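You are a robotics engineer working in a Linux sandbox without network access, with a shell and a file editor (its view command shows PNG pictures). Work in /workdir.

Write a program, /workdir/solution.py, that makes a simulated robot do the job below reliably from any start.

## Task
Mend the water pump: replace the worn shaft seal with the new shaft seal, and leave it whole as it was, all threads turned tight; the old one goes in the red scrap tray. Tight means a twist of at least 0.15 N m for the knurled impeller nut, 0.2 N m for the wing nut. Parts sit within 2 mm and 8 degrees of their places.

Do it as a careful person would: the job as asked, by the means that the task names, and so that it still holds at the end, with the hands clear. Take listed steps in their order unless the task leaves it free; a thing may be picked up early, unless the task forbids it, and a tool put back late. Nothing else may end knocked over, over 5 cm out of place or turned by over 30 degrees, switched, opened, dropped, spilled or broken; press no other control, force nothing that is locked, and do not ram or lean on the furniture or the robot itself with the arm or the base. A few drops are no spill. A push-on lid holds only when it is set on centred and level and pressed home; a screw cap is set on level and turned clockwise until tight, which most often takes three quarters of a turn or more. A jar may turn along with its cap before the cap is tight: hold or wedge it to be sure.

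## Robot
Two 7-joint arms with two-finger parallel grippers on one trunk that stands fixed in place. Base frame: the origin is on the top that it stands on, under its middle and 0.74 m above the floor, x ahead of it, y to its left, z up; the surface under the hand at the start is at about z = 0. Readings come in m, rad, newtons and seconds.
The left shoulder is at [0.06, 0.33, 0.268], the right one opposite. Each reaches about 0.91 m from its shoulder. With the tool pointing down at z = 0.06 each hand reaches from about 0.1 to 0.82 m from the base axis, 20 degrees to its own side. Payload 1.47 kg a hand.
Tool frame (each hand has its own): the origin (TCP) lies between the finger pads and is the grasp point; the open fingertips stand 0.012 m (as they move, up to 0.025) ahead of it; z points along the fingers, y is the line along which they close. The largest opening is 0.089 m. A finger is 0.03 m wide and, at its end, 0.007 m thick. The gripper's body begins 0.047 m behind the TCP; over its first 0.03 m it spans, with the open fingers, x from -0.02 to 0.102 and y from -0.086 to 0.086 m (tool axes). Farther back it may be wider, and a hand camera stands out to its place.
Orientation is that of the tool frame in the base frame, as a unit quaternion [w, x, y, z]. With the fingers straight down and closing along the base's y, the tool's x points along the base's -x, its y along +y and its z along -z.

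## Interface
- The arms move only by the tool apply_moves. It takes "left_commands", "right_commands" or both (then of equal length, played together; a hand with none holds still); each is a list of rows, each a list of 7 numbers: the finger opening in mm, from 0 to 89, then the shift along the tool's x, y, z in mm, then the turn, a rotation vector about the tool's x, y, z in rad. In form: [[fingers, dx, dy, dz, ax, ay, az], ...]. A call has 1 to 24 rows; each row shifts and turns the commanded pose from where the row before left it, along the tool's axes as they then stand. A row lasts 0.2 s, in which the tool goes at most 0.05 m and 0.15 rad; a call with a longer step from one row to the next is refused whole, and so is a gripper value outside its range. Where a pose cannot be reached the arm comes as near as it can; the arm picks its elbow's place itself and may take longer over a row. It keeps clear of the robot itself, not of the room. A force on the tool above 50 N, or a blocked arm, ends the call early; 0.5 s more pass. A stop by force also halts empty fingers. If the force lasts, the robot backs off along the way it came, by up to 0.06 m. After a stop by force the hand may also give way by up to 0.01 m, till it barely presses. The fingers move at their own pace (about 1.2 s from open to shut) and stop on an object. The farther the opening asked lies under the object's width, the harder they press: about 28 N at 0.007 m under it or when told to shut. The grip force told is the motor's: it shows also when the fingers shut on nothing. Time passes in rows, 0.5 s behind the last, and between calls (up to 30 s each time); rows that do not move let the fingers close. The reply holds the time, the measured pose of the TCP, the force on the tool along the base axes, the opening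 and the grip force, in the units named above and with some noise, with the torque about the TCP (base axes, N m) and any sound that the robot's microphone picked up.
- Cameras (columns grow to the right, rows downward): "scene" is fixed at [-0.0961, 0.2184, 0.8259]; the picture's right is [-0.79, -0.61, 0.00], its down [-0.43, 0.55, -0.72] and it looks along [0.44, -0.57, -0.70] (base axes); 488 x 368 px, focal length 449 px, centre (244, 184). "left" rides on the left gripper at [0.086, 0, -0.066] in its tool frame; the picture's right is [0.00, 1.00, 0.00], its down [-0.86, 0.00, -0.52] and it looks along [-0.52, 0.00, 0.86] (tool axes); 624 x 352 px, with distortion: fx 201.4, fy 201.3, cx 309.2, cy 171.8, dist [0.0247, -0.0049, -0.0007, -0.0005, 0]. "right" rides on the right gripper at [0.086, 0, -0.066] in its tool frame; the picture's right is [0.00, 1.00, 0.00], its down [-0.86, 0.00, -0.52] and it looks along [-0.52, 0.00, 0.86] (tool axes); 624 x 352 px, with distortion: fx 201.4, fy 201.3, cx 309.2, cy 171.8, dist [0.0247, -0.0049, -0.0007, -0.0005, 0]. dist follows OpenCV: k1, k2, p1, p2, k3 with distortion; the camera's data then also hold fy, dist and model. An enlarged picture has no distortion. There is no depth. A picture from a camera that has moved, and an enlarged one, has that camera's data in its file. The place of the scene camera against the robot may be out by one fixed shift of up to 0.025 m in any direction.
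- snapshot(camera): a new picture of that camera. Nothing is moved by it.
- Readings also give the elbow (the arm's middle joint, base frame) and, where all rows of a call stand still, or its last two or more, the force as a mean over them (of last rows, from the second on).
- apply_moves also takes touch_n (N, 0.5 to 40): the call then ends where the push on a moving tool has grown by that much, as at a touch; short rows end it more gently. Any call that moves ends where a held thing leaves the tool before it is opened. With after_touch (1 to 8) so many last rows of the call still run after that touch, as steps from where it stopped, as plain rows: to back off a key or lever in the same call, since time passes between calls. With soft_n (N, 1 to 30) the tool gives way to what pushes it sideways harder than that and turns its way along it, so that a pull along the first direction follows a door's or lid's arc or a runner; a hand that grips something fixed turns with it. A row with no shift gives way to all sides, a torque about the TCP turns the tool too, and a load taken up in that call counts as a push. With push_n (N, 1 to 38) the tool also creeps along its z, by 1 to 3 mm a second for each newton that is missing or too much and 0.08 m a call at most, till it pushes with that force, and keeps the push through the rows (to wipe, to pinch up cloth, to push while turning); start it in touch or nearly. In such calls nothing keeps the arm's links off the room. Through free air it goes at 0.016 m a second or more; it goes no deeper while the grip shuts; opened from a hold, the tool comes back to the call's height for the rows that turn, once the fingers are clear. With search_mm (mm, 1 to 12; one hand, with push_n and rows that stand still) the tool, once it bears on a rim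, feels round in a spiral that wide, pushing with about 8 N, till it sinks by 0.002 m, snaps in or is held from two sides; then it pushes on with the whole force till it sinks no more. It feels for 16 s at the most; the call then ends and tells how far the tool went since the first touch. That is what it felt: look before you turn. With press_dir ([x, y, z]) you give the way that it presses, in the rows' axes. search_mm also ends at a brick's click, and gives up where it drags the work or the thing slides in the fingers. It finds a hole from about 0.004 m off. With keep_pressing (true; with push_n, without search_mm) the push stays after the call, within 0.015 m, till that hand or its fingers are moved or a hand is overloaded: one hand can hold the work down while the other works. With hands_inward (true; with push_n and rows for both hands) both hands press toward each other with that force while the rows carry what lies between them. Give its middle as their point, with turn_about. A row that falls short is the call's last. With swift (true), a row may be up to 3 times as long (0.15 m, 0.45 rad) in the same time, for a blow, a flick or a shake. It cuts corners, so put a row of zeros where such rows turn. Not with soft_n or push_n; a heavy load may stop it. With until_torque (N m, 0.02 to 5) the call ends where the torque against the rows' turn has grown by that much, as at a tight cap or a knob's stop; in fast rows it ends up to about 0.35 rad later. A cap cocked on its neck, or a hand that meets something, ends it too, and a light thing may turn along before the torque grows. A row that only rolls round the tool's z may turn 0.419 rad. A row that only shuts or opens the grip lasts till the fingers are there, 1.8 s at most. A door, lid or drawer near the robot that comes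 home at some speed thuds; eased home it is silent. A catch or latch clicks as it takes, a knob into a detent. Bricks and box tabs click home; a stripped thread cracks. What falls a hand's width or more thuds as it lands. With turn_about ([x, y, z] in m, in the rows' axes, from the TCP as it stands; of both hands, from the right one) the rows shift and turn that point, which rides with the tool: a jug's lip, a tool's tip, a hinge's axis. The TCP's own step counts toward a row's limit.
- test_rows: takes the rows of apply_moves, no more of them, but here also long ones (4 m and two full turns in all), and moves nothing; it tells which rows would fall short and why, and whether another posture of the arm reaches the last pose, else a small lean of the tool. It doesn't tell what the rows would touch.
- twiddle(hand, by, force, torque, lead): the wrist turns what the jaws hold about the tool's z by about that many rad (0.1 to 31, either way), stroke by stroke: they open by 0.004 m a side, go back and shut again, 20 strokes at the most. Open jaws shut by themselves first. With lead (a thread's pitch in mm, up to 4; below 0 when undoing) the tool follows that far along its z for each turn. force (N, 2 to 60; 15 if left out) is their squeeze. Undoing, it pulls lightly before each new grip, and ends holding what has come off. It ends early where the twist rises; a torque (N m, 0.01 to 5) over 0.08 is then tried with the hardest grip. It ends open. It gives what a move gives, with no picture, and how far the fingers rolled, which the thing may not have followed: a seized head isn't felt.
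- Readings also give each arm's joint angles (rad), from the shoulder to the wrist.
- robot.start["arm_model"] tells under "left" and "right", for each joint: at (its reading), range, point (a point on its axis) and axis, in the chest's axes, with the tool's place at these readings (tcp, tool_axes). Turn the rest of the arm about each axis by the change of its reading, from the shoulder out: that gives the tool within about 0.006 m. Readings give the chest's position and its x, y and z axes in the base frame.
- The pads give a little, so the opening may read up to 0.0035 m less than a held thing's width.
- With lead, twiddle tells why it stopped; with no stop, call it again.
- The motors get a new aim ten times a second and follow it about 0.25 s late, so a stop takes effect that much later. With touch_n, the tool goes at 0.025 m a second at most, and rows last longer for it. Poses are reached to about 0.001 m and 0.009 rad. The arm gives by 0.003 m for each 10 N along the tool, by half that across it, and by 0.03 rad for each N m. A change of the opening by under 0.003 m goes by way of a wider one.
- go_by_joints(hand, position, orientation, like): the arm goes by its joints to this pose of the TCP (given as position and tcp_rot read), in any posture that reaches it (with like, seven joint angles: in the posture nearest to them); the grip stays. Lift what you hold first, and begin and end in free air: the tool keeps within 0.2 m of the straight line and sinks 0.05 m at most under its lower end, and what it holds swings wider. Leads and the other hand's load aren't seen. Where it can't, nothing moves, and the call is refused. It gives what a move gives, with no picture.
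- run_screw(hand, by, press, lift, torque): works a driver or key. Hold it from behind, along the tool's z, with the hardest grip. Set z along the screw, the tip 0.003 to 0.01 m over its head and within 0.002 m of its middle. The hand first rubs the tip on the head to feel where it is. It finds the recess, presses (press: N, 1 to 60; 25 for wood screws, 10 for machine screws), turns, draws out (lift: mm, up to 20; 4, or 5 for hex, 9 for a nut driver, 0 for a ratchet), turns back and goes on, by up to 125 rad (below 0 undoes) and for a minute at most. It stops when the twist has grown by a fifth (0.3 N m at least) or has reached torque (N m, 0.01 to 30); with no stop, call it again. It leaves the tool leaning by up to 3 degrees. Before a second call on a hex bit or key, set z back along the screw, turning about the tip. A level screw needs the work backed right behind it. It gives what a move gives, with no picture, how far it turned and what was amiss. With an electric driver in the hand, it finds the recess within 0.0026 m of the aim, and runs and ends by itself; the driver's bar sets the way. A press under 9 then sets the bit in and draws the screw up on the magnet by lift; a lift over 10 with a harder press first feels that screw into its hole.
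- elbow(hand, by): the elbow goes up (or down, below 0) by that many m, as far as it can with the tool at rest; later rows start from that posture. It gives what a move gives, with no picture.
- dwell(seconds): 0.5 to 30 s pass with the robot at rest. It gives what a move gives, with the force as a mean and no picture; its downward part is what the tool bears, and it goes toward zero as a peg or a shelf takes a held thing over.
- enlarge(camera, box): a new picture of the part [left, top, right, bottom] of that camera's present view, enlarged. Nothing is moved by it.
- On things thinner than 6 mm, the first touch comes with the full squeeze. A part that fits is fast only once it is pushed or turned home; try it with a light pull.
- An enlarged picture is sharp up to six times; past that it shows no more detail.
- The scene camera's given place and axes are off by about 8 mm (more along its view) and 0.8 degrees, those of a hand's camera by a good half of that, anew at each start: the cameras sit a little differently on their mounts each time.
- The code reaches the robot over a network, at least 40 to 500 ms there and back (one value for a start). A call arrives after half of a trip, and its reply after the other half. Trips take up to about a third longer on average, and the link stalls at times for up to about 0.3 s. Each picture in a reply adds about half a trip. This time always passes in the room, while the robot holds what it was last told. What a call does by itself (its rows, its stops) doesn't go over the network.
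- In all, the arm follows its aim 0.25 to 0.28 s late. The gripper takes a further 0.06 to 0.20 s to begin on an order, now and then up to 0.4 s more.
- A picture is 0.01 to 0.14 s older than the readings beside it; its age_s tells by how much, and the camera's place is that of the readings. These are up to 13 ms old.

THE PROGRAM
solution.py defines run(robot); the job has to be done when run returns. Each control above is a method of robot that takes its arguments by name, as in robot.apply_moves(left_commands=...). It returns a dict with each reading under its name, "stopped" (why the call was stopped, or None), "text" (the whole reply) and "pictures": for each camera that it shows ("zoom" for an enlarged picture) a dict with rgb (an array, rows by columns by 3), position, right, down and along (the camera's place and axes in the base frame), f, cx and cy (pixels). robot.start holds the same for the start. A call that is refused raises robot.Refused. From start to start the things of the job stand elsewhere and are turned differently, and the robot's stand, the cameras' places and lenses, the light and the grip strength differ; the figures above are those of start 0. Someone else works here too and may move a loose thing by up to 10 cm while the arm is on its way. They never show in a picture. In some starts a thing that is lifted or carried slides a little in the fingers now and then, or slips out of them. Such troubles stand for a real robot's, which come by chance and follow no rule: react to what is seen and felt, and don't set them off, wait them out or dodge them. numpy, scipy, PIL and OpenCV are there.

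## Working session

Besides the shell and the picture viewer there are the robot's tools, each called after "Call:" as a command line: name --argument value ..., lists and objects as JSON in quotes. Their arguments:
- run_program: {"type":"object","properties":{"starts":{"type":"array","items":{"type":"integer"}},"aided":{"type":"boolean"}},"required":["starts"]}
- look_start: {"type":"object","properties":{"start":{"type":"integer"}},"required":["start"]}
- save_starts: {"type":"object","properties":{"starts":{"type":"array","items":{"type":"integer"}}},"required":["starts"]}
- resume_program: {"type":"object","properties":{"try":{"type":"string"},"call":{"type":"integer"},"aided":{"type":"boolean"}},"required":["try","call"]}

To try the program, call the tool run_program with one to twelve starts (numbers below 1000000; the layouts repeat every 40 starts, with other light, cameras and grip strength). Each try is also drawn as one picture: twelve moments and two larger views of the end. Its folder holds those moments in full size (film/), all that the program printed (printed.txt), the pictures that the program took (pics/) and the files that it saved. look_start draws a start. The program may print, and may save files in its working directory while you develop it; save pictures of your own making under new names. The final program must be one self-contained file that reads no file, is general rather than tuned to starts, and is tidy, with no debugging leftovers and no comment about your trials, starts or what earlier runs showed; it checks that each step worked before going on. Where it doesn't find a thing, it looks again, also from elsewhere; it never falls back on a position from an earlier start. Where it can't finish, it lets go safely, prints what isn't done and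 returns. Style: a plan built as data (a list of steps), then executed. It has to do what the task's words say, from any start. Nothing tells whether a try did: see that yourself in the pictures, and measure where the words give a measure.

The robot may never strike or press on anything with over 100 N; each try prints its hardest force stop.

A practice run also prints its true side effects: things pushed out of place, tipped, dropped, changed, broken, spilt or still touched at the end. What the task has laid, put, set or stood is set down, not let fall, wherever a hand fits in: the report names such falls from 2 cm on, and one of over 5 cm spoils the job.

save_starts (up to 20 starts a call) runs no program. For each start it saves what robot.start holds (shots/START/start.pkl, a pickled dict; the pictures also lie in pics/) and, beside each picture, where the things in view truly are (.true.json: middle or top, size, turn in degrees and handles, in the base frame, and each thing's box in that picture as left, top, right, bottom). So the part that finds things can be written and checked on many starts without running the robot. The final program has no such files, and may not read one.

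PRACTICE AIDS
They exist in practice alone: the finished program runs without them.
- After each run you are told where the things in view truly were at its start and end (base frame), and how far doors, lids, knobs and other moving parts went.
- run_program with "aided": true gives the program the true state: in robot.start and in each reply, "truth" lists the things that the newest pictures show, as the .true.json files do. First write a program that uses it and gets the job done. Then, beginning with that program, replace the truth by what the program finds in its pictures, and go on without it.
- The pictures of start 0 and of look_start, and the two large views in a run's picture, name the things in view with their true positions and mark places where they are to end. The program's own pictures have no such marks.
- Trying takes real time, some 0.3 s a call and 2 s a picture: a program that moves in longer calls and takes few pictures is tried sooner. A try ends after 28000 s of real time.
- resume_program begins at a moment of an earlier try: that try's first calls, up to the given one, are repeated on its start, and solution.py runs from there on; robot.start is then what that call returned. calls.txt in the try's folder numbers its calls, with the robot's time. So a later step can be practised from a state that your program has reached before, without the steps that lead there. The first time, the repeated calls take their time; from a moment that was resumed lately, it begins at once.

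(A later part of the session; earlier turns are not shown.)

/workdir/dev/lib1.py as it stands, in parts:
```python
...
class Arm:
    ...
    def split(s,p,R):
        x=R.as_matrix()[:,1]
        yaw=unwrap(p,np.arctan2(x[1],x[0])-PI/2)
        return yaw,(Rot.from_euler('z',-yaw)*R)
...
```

Call:
run_program --starts '[975,994,1001,1047,1090,1139,1186,1232,1277,1319]'

```text
start 975: the program ran to its end; ended at 998 s after 511 calls; force stops 0; side effects: none; picture: runs/042_start975/film.png
truly, at the start (base frame, m): new shaft seal middle [0.17, -0.315, 0.006], turned 81.0 degrees; brass impeller middle [0.253, -0.12, 0.096], turned -90.0 degrees; pump cover middle [0.253, -0.12, 0.116], turned -90.0 degrees; knurled impeller nut middle [0.253, -0.12, 0.11], turned -90.0 degrees; wing nut middle [0.253, -0.058, 0.12], turned -90.0 degrees; wing nut middle [0.253, -0.182, 0.12], turned -90.0 degrees; red scrap tray top [0.328, -0.32, 0.004], turned -90.0 degrees; creased slot liner middle [0.337, -0.542, 0.039], turned -90.0 degrees; creased slot liner middle [0.291, -0.542, 0.039], turned -90.0 degrees; creased slot liner middle [0.245, -0.542, 0.039], turned -90.0 degrees; water pump body middle [0.258, -0.12, 0.06], turned -90.0 degrees; scrap tray middle [0.328, -0.32, 0.016], turned -90.0 degrees; creased slot liner middle [0.199, -0.542, 0.039], turned -90.0 degrees; creased slot liner middle [0.337, -0.598, 0.039], turned -90.0 degrees; creased slot liner middle [0.291, -0.598, 0.039], turned -90.0 degrees; leaflet middle [0.551, 0.0, 0.133], turned -91.0 degrees
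truly, at the end (base frame, m): new shaft seal middle [0.253, -0.12, 0.082], turned 78.0 degrees; brass impeller middle [0.253, -0.12, 0.096], turned -90.0 degrees; pump cover middle [0.253, -0.12, 0.116], turned -90.0 degrees; knurled impeller nut middle [0.253, -0.12, 0.11], turned 104.0 degrees; wing nut middle [0.253, -0.058, 0.12], turned -98.0 degrees; wing nut middle [0.253, -0.182, 0.12], turned 68.0 degrees; worn shaft seal middle [0.329, -0.317, 0.01], turned -90.0 degrees; red scrap tray top [0.328, -0.32, 0.004], turned -90.0 degrees; water pump body middle [0.258, -0.12, 0.06], turned -90.0 degrees; seal card middle [0.213, -0.29, 0.002], turned -90.0 degrees; scrap tray middle [0.328, -0.32, 0.016], turned -90.0 degrees; ventilator frame middle [0.293, 0.52, 0.033], turned -90.0 degrees; small wound stator middle [0.233, 0.365, 0.019], turned -90.0 degrees; creased slot liner middle [0.245, -0.542, 0.039], turned -90.0 degrees; three-eared end shield middle [0.347, 0.335, 0.014], turned -90.0 degrees; creased slot liner middle [0.291, -0.542, 0.039], turned -90.0 degrees
The new seal is in, the pump is closed and tight, and the worn seal lies in the red tray.

start 994: the program ran to its end; ended at 1034 s after 527 calls; force stops 0; side effects: none; picture: runs/042_start994/film.png
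truly, at the start (base frame, m): new shaft seal middle [0.115, -0.236, 0.006], turned -117.0 degrees; pump cover middle [0.203, -0.07, 0.116], turned -90.0 degrees; wing nut middle [0.203, -0.008, 0.12], turned -90.0 degrees; wing nut middle [0.203, -0.132, 0.12], turned -90.0 degrees; red scrap tray top [0.278, -0.27, 0.004], turned -90.0 degrees; leaflet middle [0.517, -0.055, 0.133], turned -82.0 degrees; creased slot liner middle [0.287, -0.492, 0.039], turned -90.0 degrees; creased slot liner middle [0.287, -0.548, 0.039], turned -90.0 degrees; creased slot liner middle [0.241, -0.492, 0.039], turned -90.0 degrees; creased slot liner middle [0.241, -0.548, 0.039], turned -90.0 degrees; water pump body middle [0.208, -0.07, 0.06], turned -90.0 degrees; creased slot liner middle [0.195, -0.492, 0.039], turned -90.0 degrees; creased slot liner middle [0.195, -0.548, 0.039], turned -90.0 degrees; liner rack middle [0.218, -0.52, 0.015], turned -90.0 degrees; creased slot liner middle [0.149, -0.548, 0.039], turned -90.0 degrees; scrap tray middle [0.278, -0.27, 0.016], turned -90.0 degrees
truly, at the end (base frame, m): brass impeller middle [0.203, -0.07, 0.096], turned -90.0 degrees; pump cover middle [0.203, -0.07, 0.116], turned -90.0 degrees; knurled impeller nut middle [0.203, -0.07, 0.11], turned 119.0 degrees; wing nut middle [0.203, -0.008, 0.12], turned -86.0 degrees; wing nut middle [0.203, -0.132, 0.12], turned -95.0 degrees; worn shaft seal middle [0.279, -0.268, 0.01], turned -90.0 degrees; red scrap tray top [0.278, -0.27, 0.004], turned -90.0 degrees; water pump body middle [0.208, -0.07, 0.06], turned -90.0 degrees; seal card middle [0.163, -0.24, 0.002], turned -90.0 degrees; scrap tray middle [0.278, -0.27, 0.016], turned -90.0 degrees; leaflet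 middle [0.517, -0.055, 0.133], turned -82.0 degrees; three-eared end shield middle [0.297, 0.385, 0.014], turned -90.0 degrees; leaflet middle [0.576, 0.57, 0.133], turned -90.0 degrees; ventilator frame middle [0.243, 0.57, 0.033], turned -90.0 degrees; creased slot liner middle [0.195, -0.492, 0.039], turned -90.0 degrees; creased slot liner middle [0.241, -0.492, 0.039], turned -90.0 degrees
Trouble: stopped in row 11 (right hand): the held thing left the tool; the commanded pose is now the measured one.
The new seal is in, the pump is closed and tight, and the worn seal lies in the red tray.

start 1001: the program ran to its end; ended at 1153 s after 593 calls; force stops 0; side effects: none; picture: runs/042_start1001/film.png
truly, at the start (base frame, m): new shaft seal middle [0.303, -0.021, 0.006], turned -75.0 degrees; pump cover middle [0.203, -0.07, 0.116], turned -90.0 degrees; knurled impeller nut middle [0.203, -0.07, 0.11], turned -90.0 degrees; wing nut middle [0.203, -0.008, 0.12], turned -90.0 degrees; wing nut middle [0.203, -0.132, 0.12], turned -90.0 degrees; red scrap tray top [0.253, -0.206, 0.004], turned -2.0 degrees; leaflet middle [0.449, -0.033, 0.133], turned -95.0 degrees; scrap tray middle [0.253, -0.206, 0.016], turned -2.0 degrees; water pump body middle [0.208, -0.07, 0.06], turned -90.0 degrees; creased slot liner middle [0.287, -0.492, 0.039], turned -90.0 degrees; creased slot liner middle [0.241, -0.492, 0.039], turned -90.0 degrees; seal card middle [0.163, -0.24, 0.002], turned -90.0 degrees; creased slot liner middle [0.195, -0.492, 0.039], turned -90.0 degrees; creased slot liner middle [0.287, -0.548, 0.039], turned -90.0 degrees; creased slot liner middle [0.241, -0.548, 0.039], turned -90.0 degrees
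truly, at the end (base frame, m): new shaft seal middle [0.203, -0.07, 0.082], turned -77.0 degrees; brass impeller middle [0.203, -0.07, 0.096], turned -90.0 degrees; pump cover middle [0.203, -0.07, 0.116], turned -90.0 degrees; knurled impeller nut middle [0.203, -0.07, 0.11], turned 106.0 degrees; wing nut middle [0.203, -0.008, 0.12], turned -86.0 degrees; wing nut middle [0.203, -0.132, 0.12], turned 82.0 degrees; worn shaft seal middle [0.256, -0.206, 0.01], turned 177.0 degrees; red scrap tray top [0.253, -0.206, 0.004], turned -2.0 degrees; water pump body middle [0.208, -0.07, 0.06], turned -90.0 degrees; scrap tray middle [0.253, -0.206, 0.016], turned -2.0 degrees; seal card middle [0.163, -0.24, 0.002], turned -90.0 degrees; leaflet middle [0.449, -0.033, 0.133], turned -95.0 degrees; three-eared end shield middle [0.297, 0.385, 0.014], turned -90.0 degrees; ventilator frame middle [0.243, 0.57, 0.033], turned -90.0 degrees; leaflet middle [0.576, 0.57, 0.133], turned -90.0 degrees; creased slot liner middle [0.195, -0.492, 0.039], turned -90.0 degrees
Trouble: stopped in row 12 (right hand): the held thing left the tool; the commanded pose is now the measured one.
The new seal is in, the pump is closed and tight, and the worn seal lies in the red tray.

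start 1047: the program ran to its end; ended at 939 s after 496 calls; force stops 0; side effects: none; picture: runs/042_start1047/film.png
truly, at the start (base frame, m): new shaft seal middle [0.159, 0.035, 0.006], turned -1.0 degrees; pump cover middle [0.203, -0.07, 0.116], turned -90.0 degrees; knurled impeller nut middle [0.203, -0.07, 0.11], turned -90.0 degrees; wing nut middle [0.203, -0.008, 0.12], turned -90.0 degrees; wing nut middle [0.203, -0.132, 0.12], turned -90.0 degrees; red scrap tray top [0.278, -0.27, 0.004], turned -90.0 degrees; leaflet middle [0.513, -0.034, 0.133], turned -79.0 degrees; creased slot liner middle [0.287, -0.492, 0.039], turned -90.0 degrees; creased slot liner middle [0.287, -0.548, 0.039], turned -90.0 degrees; creased slot liner middle [0.241, -0.492, 0.039], turned -90.0 degrees; water pump body middle [0.208, -0.07, 0.06], turned -90.0 degrees; creased slot liner middle [0.241, -0.548, 0.039], turned -90.0 degrees; scrap tray middle [0.278, -0.27, 0.016], turned -90.0 degrees
truly, at the end (base frame, m): brass impeller middle [0.203, -0.07, 0.096], turned -90.0 degrees; pump cover middle [0.203, -0.07, 0.116], turned -90.0 degrees; knurled impeller nut middle [0.203, -0.07, 0.11], turned 80.0 degrees; wing nut middle [0.203, -0.008, 0.12], turned -86.0 degrees; wing nut middle [0.203, -0.132, 0.12], turned -97.0 degrees; worn shaft seal middle [0.279, -0.269, 0.01], turned -90.0 degrees; red scrap tray top [0.278, -0.27, 0.004], turned -90.0 degrees; water pump body middle [0.207, -0.07, 0.06], turned -90.0 degrees; seal card middle [0.163, -0.24, 0.002], turned -90.0 degrees; scrap tray middle [0.278, -0.27, 0.016], turned -90.0 degrees; leaflet middle [0.513, -0.034, 0.133], turned -79.0 degrees; leaflet middle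 [0.577, 0.57, 0.133], turned -90.0 degrees; creased slot liner middle [0.195, -0.492, 0.039], turned -90.0 degrees; creased slot liner middle [0.241, -0.492, 0.039], turned -90.0 degrees; creased slot liner middle [0.149, -0.492, 0.039], turned -90.0 degrees; creased slot liner middle [0.287, -0.492, 0.039], turned -90.0 degrees
The new seal is in, the pump is closed and tight, and the worn seal lies in the red tray.

start 1090: the program ran to its end; ended at 1129 s after 496 calls; force stops 0; side effects: none; picture: runs/042_start1090/film.png
truly, at the start (base frame, m): new shaft seal middle [0.334, -0.222, 0.006], turned -2.0 degrees; brass impeller middle [0.253, -0.12, 0.096], turned -90.0 degrees; pump cover middle [0.253, -0.12, 0.116], turned -90.0 degrees; knurled impeller nut middle [0.253, -0.12, 0.11], turned -90.0 degrees; wing nut middle [0.253, -0.058, 0.12], turned -90.0 degrees; wing nut middle [0.253, -0.182, 0.12], turned -90.0 degrees; red scrap tray top [0.328, -0.32, 0.004], turned -90.0 degrees; water pump body middle [0.258, -0.12, 0.06], turned -90.0 degrees; leaflet middle [0.543, -0.004, 0.133], turned -93.0 degrees; creased slot liner middle [0.337, -0.542, 0.039], turned -90.0 degrees; creased slot liner middle [0.291, -0.542, 0.039], turned -90.0 degrees; creased slot liner middle [0.337, -0.598, 0.039], turned -90.0 degrees; creased slot liner middle [0.291, -0.598, 0.039], turned -90.0 degrees; creased slot liner middle [0.245, -0.542, 0.039], turned -90.0 degrees; creased slot liner middle [0.245, -0.598, 0.039], turned -90.0 degrees; creased slot liner middle [0.199, -0.542, 0.039], turned -90.0 degrees
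truly, at the end (base frame, m): new shaft seal middle [0.253, -0.12, 0.082], turned -2.0 degrees; brass impeller middle [0.253, -0.12, 0.096], turned -91.0 degrees; pump cover middle [0.253, -0.12, 0.116], turned -90.0 degrees; knurled impeller nut middle [0.253, -0.12, 0.11], turned 102.0 degrees; wing nut middle [0.253, -0.058, 0.12], turned -99.0 degrees; wing nut middle [0.253, -0.182, 0.12], turned 51.0 degrees; worn shaft seal middle [0.329, -0.32, 0.01], turned -95.0 degrees; red scrap tray top [0.328, -0.32, 0.004], turned -90.0 degrees; water pump body middle [0.257, -0.12, 0.06], turned -90.0 degrees; seal card middle [0.213, -0.29, 0.002], turned -90.0 degrees; scrap tray middle [0.328, -0.32, 0.016], turned -90.0 degrees; ventilator frame middle [0.293, 0.52, 0.033], turned -90.0 degrees; small wound stator middle [0.233, 0.365, 0.019], turned -90.0 degrees; three-eared end shield middle [0.347, 0.335, 0.014], turned -90.0 degrees; leaflet middle [0.543, -0.004, 0.133], turned -93.0 degrees; creased slot liner middle [0.245, -0.542, 0.039], turned -90.0 degrees
The new seal is in, the pump is closed and tight, and the worn seal lies in the red tray.

start 1139: the program ran to its end; ended at 1061 s after 526 calls; force stops 0; side effects: none; picture: runs/042_start1139/film.png
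truly, at the start (base frame, m): new shaft seal middle [0.106, -0.167, 0.006], turned 142.0 degrees; brass impeller middle [0.203, -0.07, 0.096], turned -90.0 degrees; pump cover middle [0.203, -0.07, 0.116], turned -90.0 degrees; knurled impeller nut middle [0.203, -0.07, 0.11], turned -90.0 degrees; wing nut middle [0.203, -0.008, 0.12], turned -90.0 degrees; wing nut middle [0.203, -0.132, 0.12], turned -90.0 degrees; red scrap tray top [0.284, -0.221, 0.004], turned -86.0 degrees; creased slot liner middle [0.287, -0.492, 0.039], turned -90.0 degrees; creased slot liner middle [0.241, -0.492, 0.039], turned -90.0 degrees; creased slot liner middle [0.287, -0.548, 0.039], turned -90.0 degrees; creased slot liner middle [0.241, -0.548, 0.039], turned -90.0 degrees; creased slot liner middle [0.195, -0.492, 0.039], turned -90.0 degrees; leaflet middle [0.545, -0.174, 0.133], turned -97.0 degrees; creased slot liner middle [0.195, -0.548, 0.039], turned -90.0 degrees; water pump body middle [0.208, -0.07, 0.06], turned -90.0 degrees; liner rack middle [0.218, -0.52, 0.015], turned -90.0 degrees
truly, at the end (base frame, m): brass impeller middle [0.203, -0.07, 0.096], turned -90.0 degrees; pump cover middle [0.203, -0.07, 0.116], turned -90.0 degrees; knurled impeller nut middle [0.203, -0.07, 0.11], turned 107.0 degrees; wing nut middle [0.203, -0.008, 0.12], turned -87.0 degrees; wing nut middle [0.203, -0.132, 0.12], turned -96.0 degrees; worn shaft seal middle [0.286, -0.218, 0.01], turned -86.0 degrees; red scrap tray top [0.284, -0.221, 0.004], turned -86.0 degrees; water pump body middle [0.208, -0.07, 0.06], turned -90.0 degrees; scrap tray middle [0.284, -0.221, 0.016], turned -86.0 degrees; seal card middle [0.163, -0.24, 0.002], turned -90.0 degrees;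 leaflet middle [0.545, -0.174, 0.133], turned -97.0 degrees; three-eared end shield middle [0.297, 0.385, 0.014], turned -90.0 degrees; leaflet middle [0.577, 0.57, 0.133], turned -90.0 degrees; small wound stator middle [0.183, 0.415, 0.019], turned -90.0 degrees; ventilator frame middle [0.243, 0.57, 0.033], turned -90.0 degrees; creased slot liner middle [0.195, -0.492, 0.039], turned -90.0 degrees
Trouble: a pose is out of reach.
The new seal is in, the pump is closed and tight, and the worn seal lies in the red tray.

start 1186: the program ran to its end; ended at 946 s after 514 calls; force stops 0; side effects: none; picture: runs/042_start1186/film.png
truly, at the start (base frame, m): new shaft seal middle [0.171, -0.175, 0.006], turned -107.0 degrees; brass impeller middle [0.203, -0.07, 0.096], turned -90.0 degrees; pump cover middle [0.203, -0.07, 0.116], turned -90.0 degrees; knurled impeller nut middle [0.203, -0.07, 0.11], turned -90.0 degrees; wing nut middle [0.203, -0.008, 0.12], turned -90.0 degrees; wing nut middle [0.203, -0.132, 0.12], turned -90.0 degrees; red scrap tray top [0.278, -0.27, 0.004], turned -90.0 degrees; creased slot liner middle [0.287, -0.492, 0.039], turned -90.0 degrees; creased slot liner middle [0.241, -0.492, 0.039], turned -90.0 degrees; creased slot liner middle [0.287, -0.548, 0.039], turned -90.0 degrees; creased slot liner middle [0.241, -0.548, 0.039], turned -90.0 degrees; creased slot liner middle [0.195, -0.492, 0.039], turned -90.0 degrees; water pump body middle [0.208, -0.07, 0.06], turned -90.0 degrees; creased slot liner middle [0.195, -0.548, 0.039], turned -90.0 degrees; leaflet middle [0.545, 0.004, 0.133], turned -87.0 degrees; creased slot liner middle [0.149, -0.492, 0.039], turned -90.0 degrees
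truly, at the end (base frame, m): new shaft seal middle [0.203, -0.07, 0.082], turned -108.0 degrees; brass impeller middle [0.203, -0.07, 0.096], turned -89.0 degrees; pump cover middle [0.203, -0.07, 0.116], turned -90.0 degrees; knurled impeller nut middle [0.203, -0.07, 0.11], turned 108.0 degrees; wing nut middle [0.203, -0.008, 0.12], turned -86.0 degrees; wing nut middle [0.203, -0.132, 0.12], turned -95.0 degrees; worn shaft seal middle [0.28, -0.27, 0.01], turned -90.0 degrees; red scrap tray top [0.278, -0.27, 0.004], turned -90.0 degrees; water pump body middle [0.207, -0.07, 0.06], turned -90.0 degrees; seal card middle [0.163, -0.24, 0.002], turned -90.0 degrees; scrap tray middle [0.278, -0.27, 0.016], turned -90.0 degrees; three-eared end shield middle [0.297, 0.385, 0.014], turned -90.0 degrees; ventilator frame middle [0.243, 0.57, 0.033], turned -90.0 degrees; small wound stator middle [0.183, 0.415, 0.019], turned -90.0 degrees; leaflet middle [0.576, 0.57, 0.133], turned -90.0 degrees; creased slot liner middle [0.195, -0.492, 0.039], turned -90.0 degrees
The new seal is in, the pump is closed and tight, and the worn seal lies in the red tray.

start 1232: the program ran to its end; ended at 1042 s after 520 calls; force stops 0; side effects: none; picture: runs/042_start1232/film.png
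truly, at the start (base frame, m): new shaft seal middle [0.153, -0.2, 0.006], turned -61.0 degrees; pump cover middle [0.253, -0.17, 0.116], turned -90.0 degrees; knurled impeller nut middle [0.253, -0.17, 0.11], turned -90.0 degrees; wing nut middle [0.253, -0.108, 0.12], turned -90.0 degrees; wing nut middle [0.253, -0.232, 0.12], turned -90.0 degrees; red scrap tray top [0.313, -0.374, 0.004], turned 29.0 degrees; leaflet middle [0.558, -0.184, 0.133], turned -99.0 degrees; scrap tray middle [0.313, -0.374, 0.016], turned 29.0 degrees; creased slot liner middle [0.337, -0.592, 0.039], turned -90.0 degrees; creased slot liner middle [0.291, -0.592, 0.039], turned -90.0 degrees; creased slot liner middle [0.245, -0.592, 0.039], turned -90.0 degrees; seal card middle [0.213, -0.34, 0.002], turned -90.0 degrees; creased slot liner middle [0.199, -0.592, 0.039], turned -90.0 degrees; creased slot liner middle [0.337, -0.648, 0.039], turned -90.0 degrees; creased slot liner middle [0.291, -0.648, 0.039], turned -90.0 degrees; creased slot liner middle [0.245, -0.648, 0.039], turned -90.0 degrees
truly, at the end (base frame, m): pump cover middle [0.253, -0.17, 0.116], turned -90.0 degrees; knurled impeller nut middle [0.253, -0.17, 0.11], turned 104.0 degrees; wing nut middle [0.253, -0.108, 0.12], turned -107.0 degrees; wing nut middle [0.253, -0.232, 0.12], turned 57.0 degrees; worn shaft seal middle [0.312, -0.372, 0.01], turned -162.0 degrees; red scrap tray top [0.313, -0.374, 0.004], turned 29.0 degrees; water pump body middle [0.257, -0.17, 0.06], turned -90.0 degrees; seal card middle [0.213, -0.34, 0.002], turned -90.0 degrees; scrap tray middle [0.313, -0.374, 0.016], turned 29.0 degrees; leaflet middle [0.558, -0.184, 0.133], turned -99.0 degrees; ventilator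 frame middle [0.293, 0.47, 0.033], turned -90.0 degrees; creased slot liner middle [0.245, -0.592, 0.039], turned -90.0 degrees; creased slot liner middle [0.291, -0.592, 0.039], turned -90.0 degrees; creased slot liner middle [0.199, -0.592, 0.039], turned -90.0 degrees; small wound stator middle [0.233, 0.315, 0.019], turned -90.0 degrees; creased slot liner middle [0.337, -0.592, 0.039], turned -90.0 degrees
The new seal is in, the pump is closed and tight, and the worn seal lies in the red tray.

start 1277: the program ran to its end; ended at 961 s after 490 calls; force stops 0; side effects: none; picture: runs/042_start1277/film.png
truly, at the start (base frame, m): new shaft seal middle [0.129, 0.007, 0.006], turned 117.0 degrees; pump cover middle [0.203, -0.07, 0.116], turned -90.0 degrees; knurled impeller nut middle [0.203, -0.07, 0.11], turned -90.0 degrees; wing nut middle [0.203, -0.008, 0.12], turned -90.0 degrees; wing nut middle [0.203, -0.132, 0.12], turned -90.0 degrees; red scrap tray top [0.278, -0.27, 0.004], turned -90.0 degrees; leaflet middle [0.524, -0.165, 0.133], turned -81.0 degrees; creased slot liner middle [0.287, -0.492, 0.039], turned -90.0 degrees; scrap tray middle [0.278, -0.27, 0.016], turned -90.0 degrees; creased slot liner middle [0.287, -0.548, 0.039], turned -90.0 degrees; liner rack middle [0.218, -0.52, 0.015], turned -90.0 degrees; water pump body middle [0.208, -0.07, 0.06], turned -90.0 degrees; seal card middle [0.163, -0.24, 0.002], turned -90.0 degrees
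truly, at the end (base frame, m): brass impeller middle [0.203, -0.07, 0.096], turned -95.0 degrees; pump cover middle [0.203, -0.07, 0.116], turned -90.0 degrees; knurled impeller nut middle [0.203, -0.07, 0.11], turned 107.0 degrees; wing nut middle [0.203, -0.008, 0.12], turned -87.0 degrees; wing nut middle [0.203, -0.132, 0.12], turned -110.0 degrees; worn shaft seal middle [0.28, -0.269, 0.01], turned -90.0 degrees; red scrap tray top [0.278, -0.27, 0.004], turned -90.0 degrees; water pump body middle [0.208, -0.07, 0.06], turned -90.0 degrees; seal card middle [0.163, -0.24, 0.002], turned -90.0 degrees; scrap tray middle [0.278, -0.27, 0.016], turned -90.0 degrees; leaflet middle [0.524, -0.165, 0.133], turned -81.0 degrees; three-eared end shield middle [0.297, 0.385, 0.014], turned -90.0 degrees; leaflet middle [0.577, 0.57, 0.133], turned -90.0 degrees; ventilator frame middle [0.243, 0.57, 0.033], turned -90.0 degrees; creased slot liner middle [0.195, -0.492, 0.039], turned -90.0 degrees; creased slot liner middle [0.241, -0.492, 0.039], turned -90.0 degrees
The new seal is in, the pump is closed and tight, and the worn seal lies in the red tray.

start 1319: the program ran to its end; ended at 930 s after 491 calls; force stops 0; side effects: none; picture: runs/042_start1319/film.png
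truly, at the start (base frame, m): new shaft seal middle [0.096, -0.124, 0.006], turned -167.0 degrees; pump cover middle [0.203, -0.07, 0.116], turned -90.0 degrees; knurled impeller nut middle [0.203, -0.07, 0.11], turned -90.0 degrees; wing nut middle [0.203, -0.008, 0.12], turned -90.0 degrees; wing nut middle [0.203, -0.132, 0.12], turned -90.0 degrees; red scrap tray top [0.257, -0.275, 0.004], turned 144.0 degrees; leaflet middle [0.455, -0.154, 0.133], turned -94.0 degrees; creased slot liner middle [0.287, -0.492, 0.039], turned -90.0 degrees; creased slot liner middle [0.241, -0.492, 0.039], turned -90.0 degrees; creased slot liner middle [0.287, -0.548, 0.039], turned -90.0 degrees; creased slot liner middle [0.195, -0.492, 0.039], turned -90.0 degrees; water pump body middle [0.208, -0.07, 0.06], turned -90.0 degrees; scrap tray middle [0.257, -0.275, 0.016], turned 144.0 degrees; creased slot liner middle [0.241, -0.548, 0.039], turned -90.0 degrees; creased slot liner middle [0.195, -0.548, 0.039], turned -90.0 degrees; liner rack middle [0.218, -0.52, 0.015], turned -90.0 degrees
truly, at the end (base frame, m): brass impeller middle [0.203, -0.07, 0.096], turned -90.0 degrees; pump cover middle [0.203, -0.07, 0.116], turned -90.0 degrees; knurled impeller nut middle [0.203, -0.07, 0.11], turned 105.0 degrees; wing nut middle [0.203, -0.008, 0.12], turned -85.0 degrees; wing nut middle [0.203, -0.132, 0.12], turned -96.0 degrees; worn shaft seal middle [0.265, -0.277, 0.01], turned -36.0 degrees; red scrap tray top [0.257, -0.275, 0.004], turned 144.0 degrees; water pump body middle [0.207, -0.07, 0.06], turned -90.0 degrees; seal card middle [0.162, -0.24, 0.002], turned -90.0 degrees; scrap tray middle [0.257, -0.275, 0.016], turned 144.0 degrees; leaflet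 middle [0.455, -0.154, 0.133], turned -94.0 degrees; three-eared end shield middle [0.297, 0.385, 0.014], turned -90.0 degrees; ventilator frame middle [0.243, 0.57, 0.033], turned -90.0 degrees; leaflet middle [0.577, 0.57, 0.133], turned -90.0 degrees; creased slot liner middle [0.195, -0.492, 0.039], turned -90.0 degrees; creased slot liner middle [0.241, -0.492, 0.039], turned -90.0 degrees
The new seal is in, the pump is closed and tight, and the worn seal lies in the red tray.
```

```bash
cd /workdir; python3 - <<'E'
import cv2,glob,json,numpy as np
def pics(s): return sorted(glob.glob(f'runs/042_start{s}/pics/*zoom*.png'))
def th(f,t,w=208,h=117):
    im=cv2.resize(cv2.imread(f),(w,h),interpolation=cv2.INTER_AREA); cv2.putText(im,t,(3,13),0,.42,(0,255,255),1); return im
rows=[np.hstack([th(f,f'{s} '+f.split('/')[-1][:3]) for f in pics(s)[-21:-14]]) for s in (994,1047,1139,1232,1277,1319)]
cv2.imwrite('pics/seal042.png',np.vstack(rows))
rows=[]
for s in (994,1001):
    P=pics(s)[7:]; print(s,len(P)); ims=[th(f,f'{s} '+f.split('/')[-1][:3],146,82) for f in P]; ims+=[ims[0]*0]*(-len(ims)%10)
    rows+=[np.hstack(ims[i:i+10]) for i in range(0,len(ims),10)]
cv2.imwrite('pics/slips042.png',np.vstack(rows))
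E
cmp solution.py runs/042_start975/solution.py && echo same file
```

```text
994 43
1001 52
same file
```

View /workdir/pics/seal042.png

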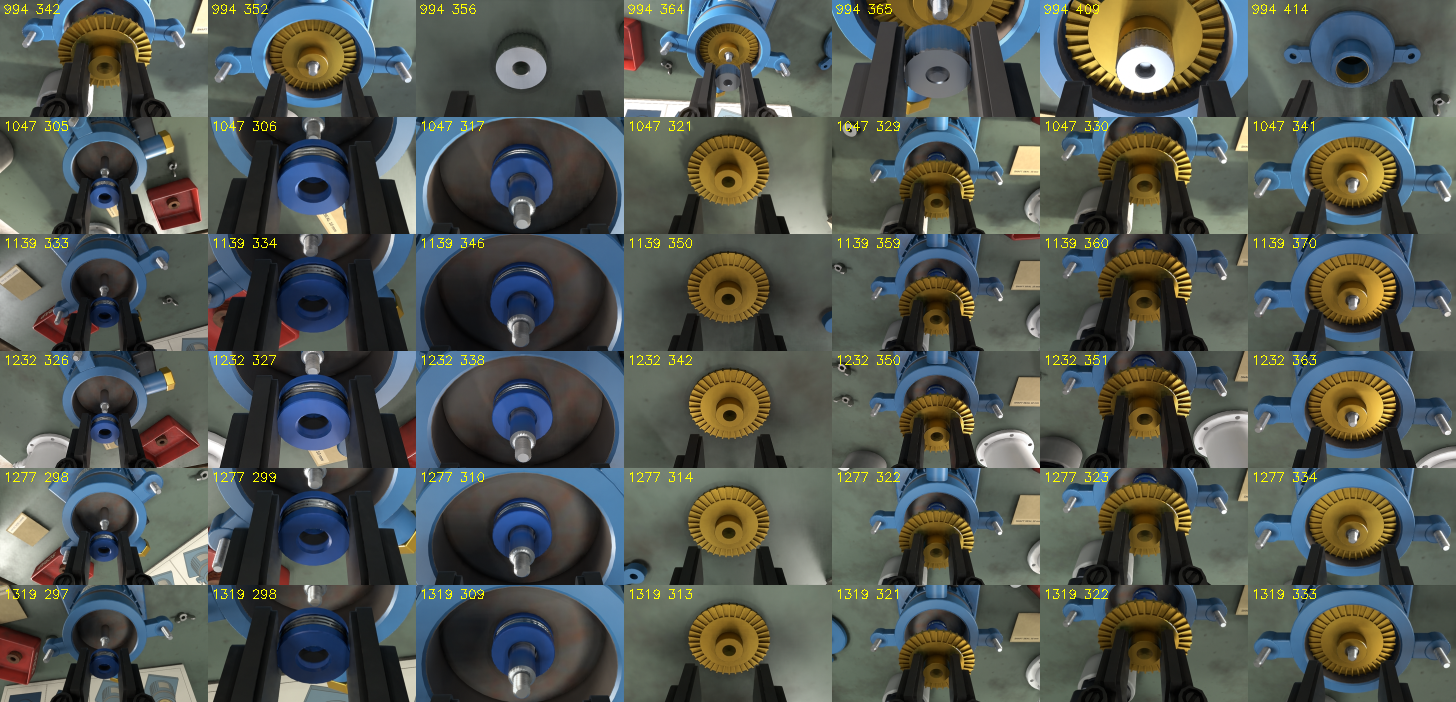

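View /workdir/pics/slips042.png

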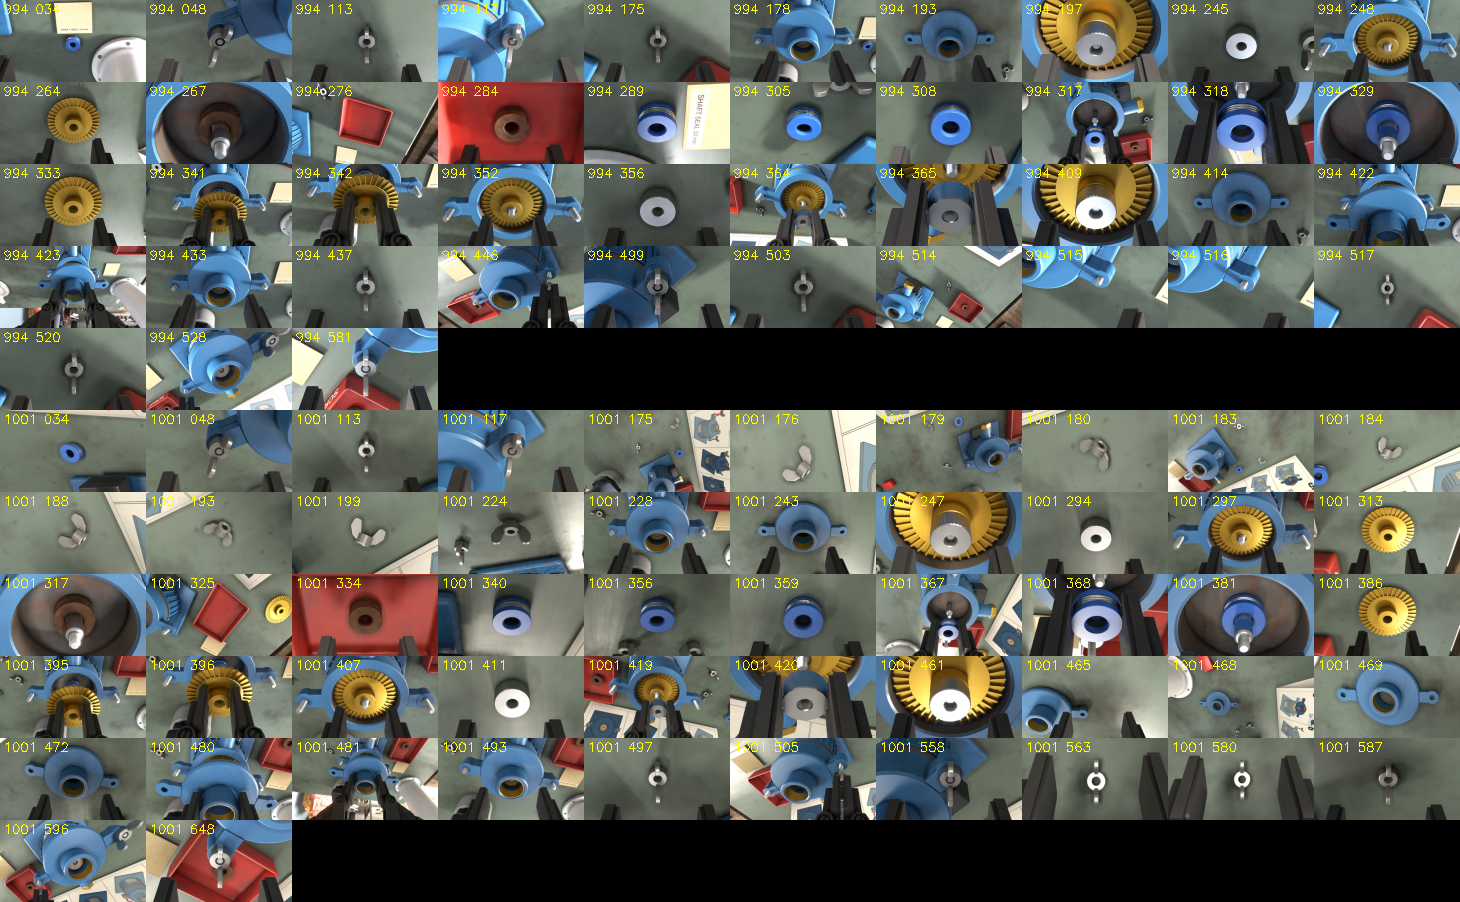

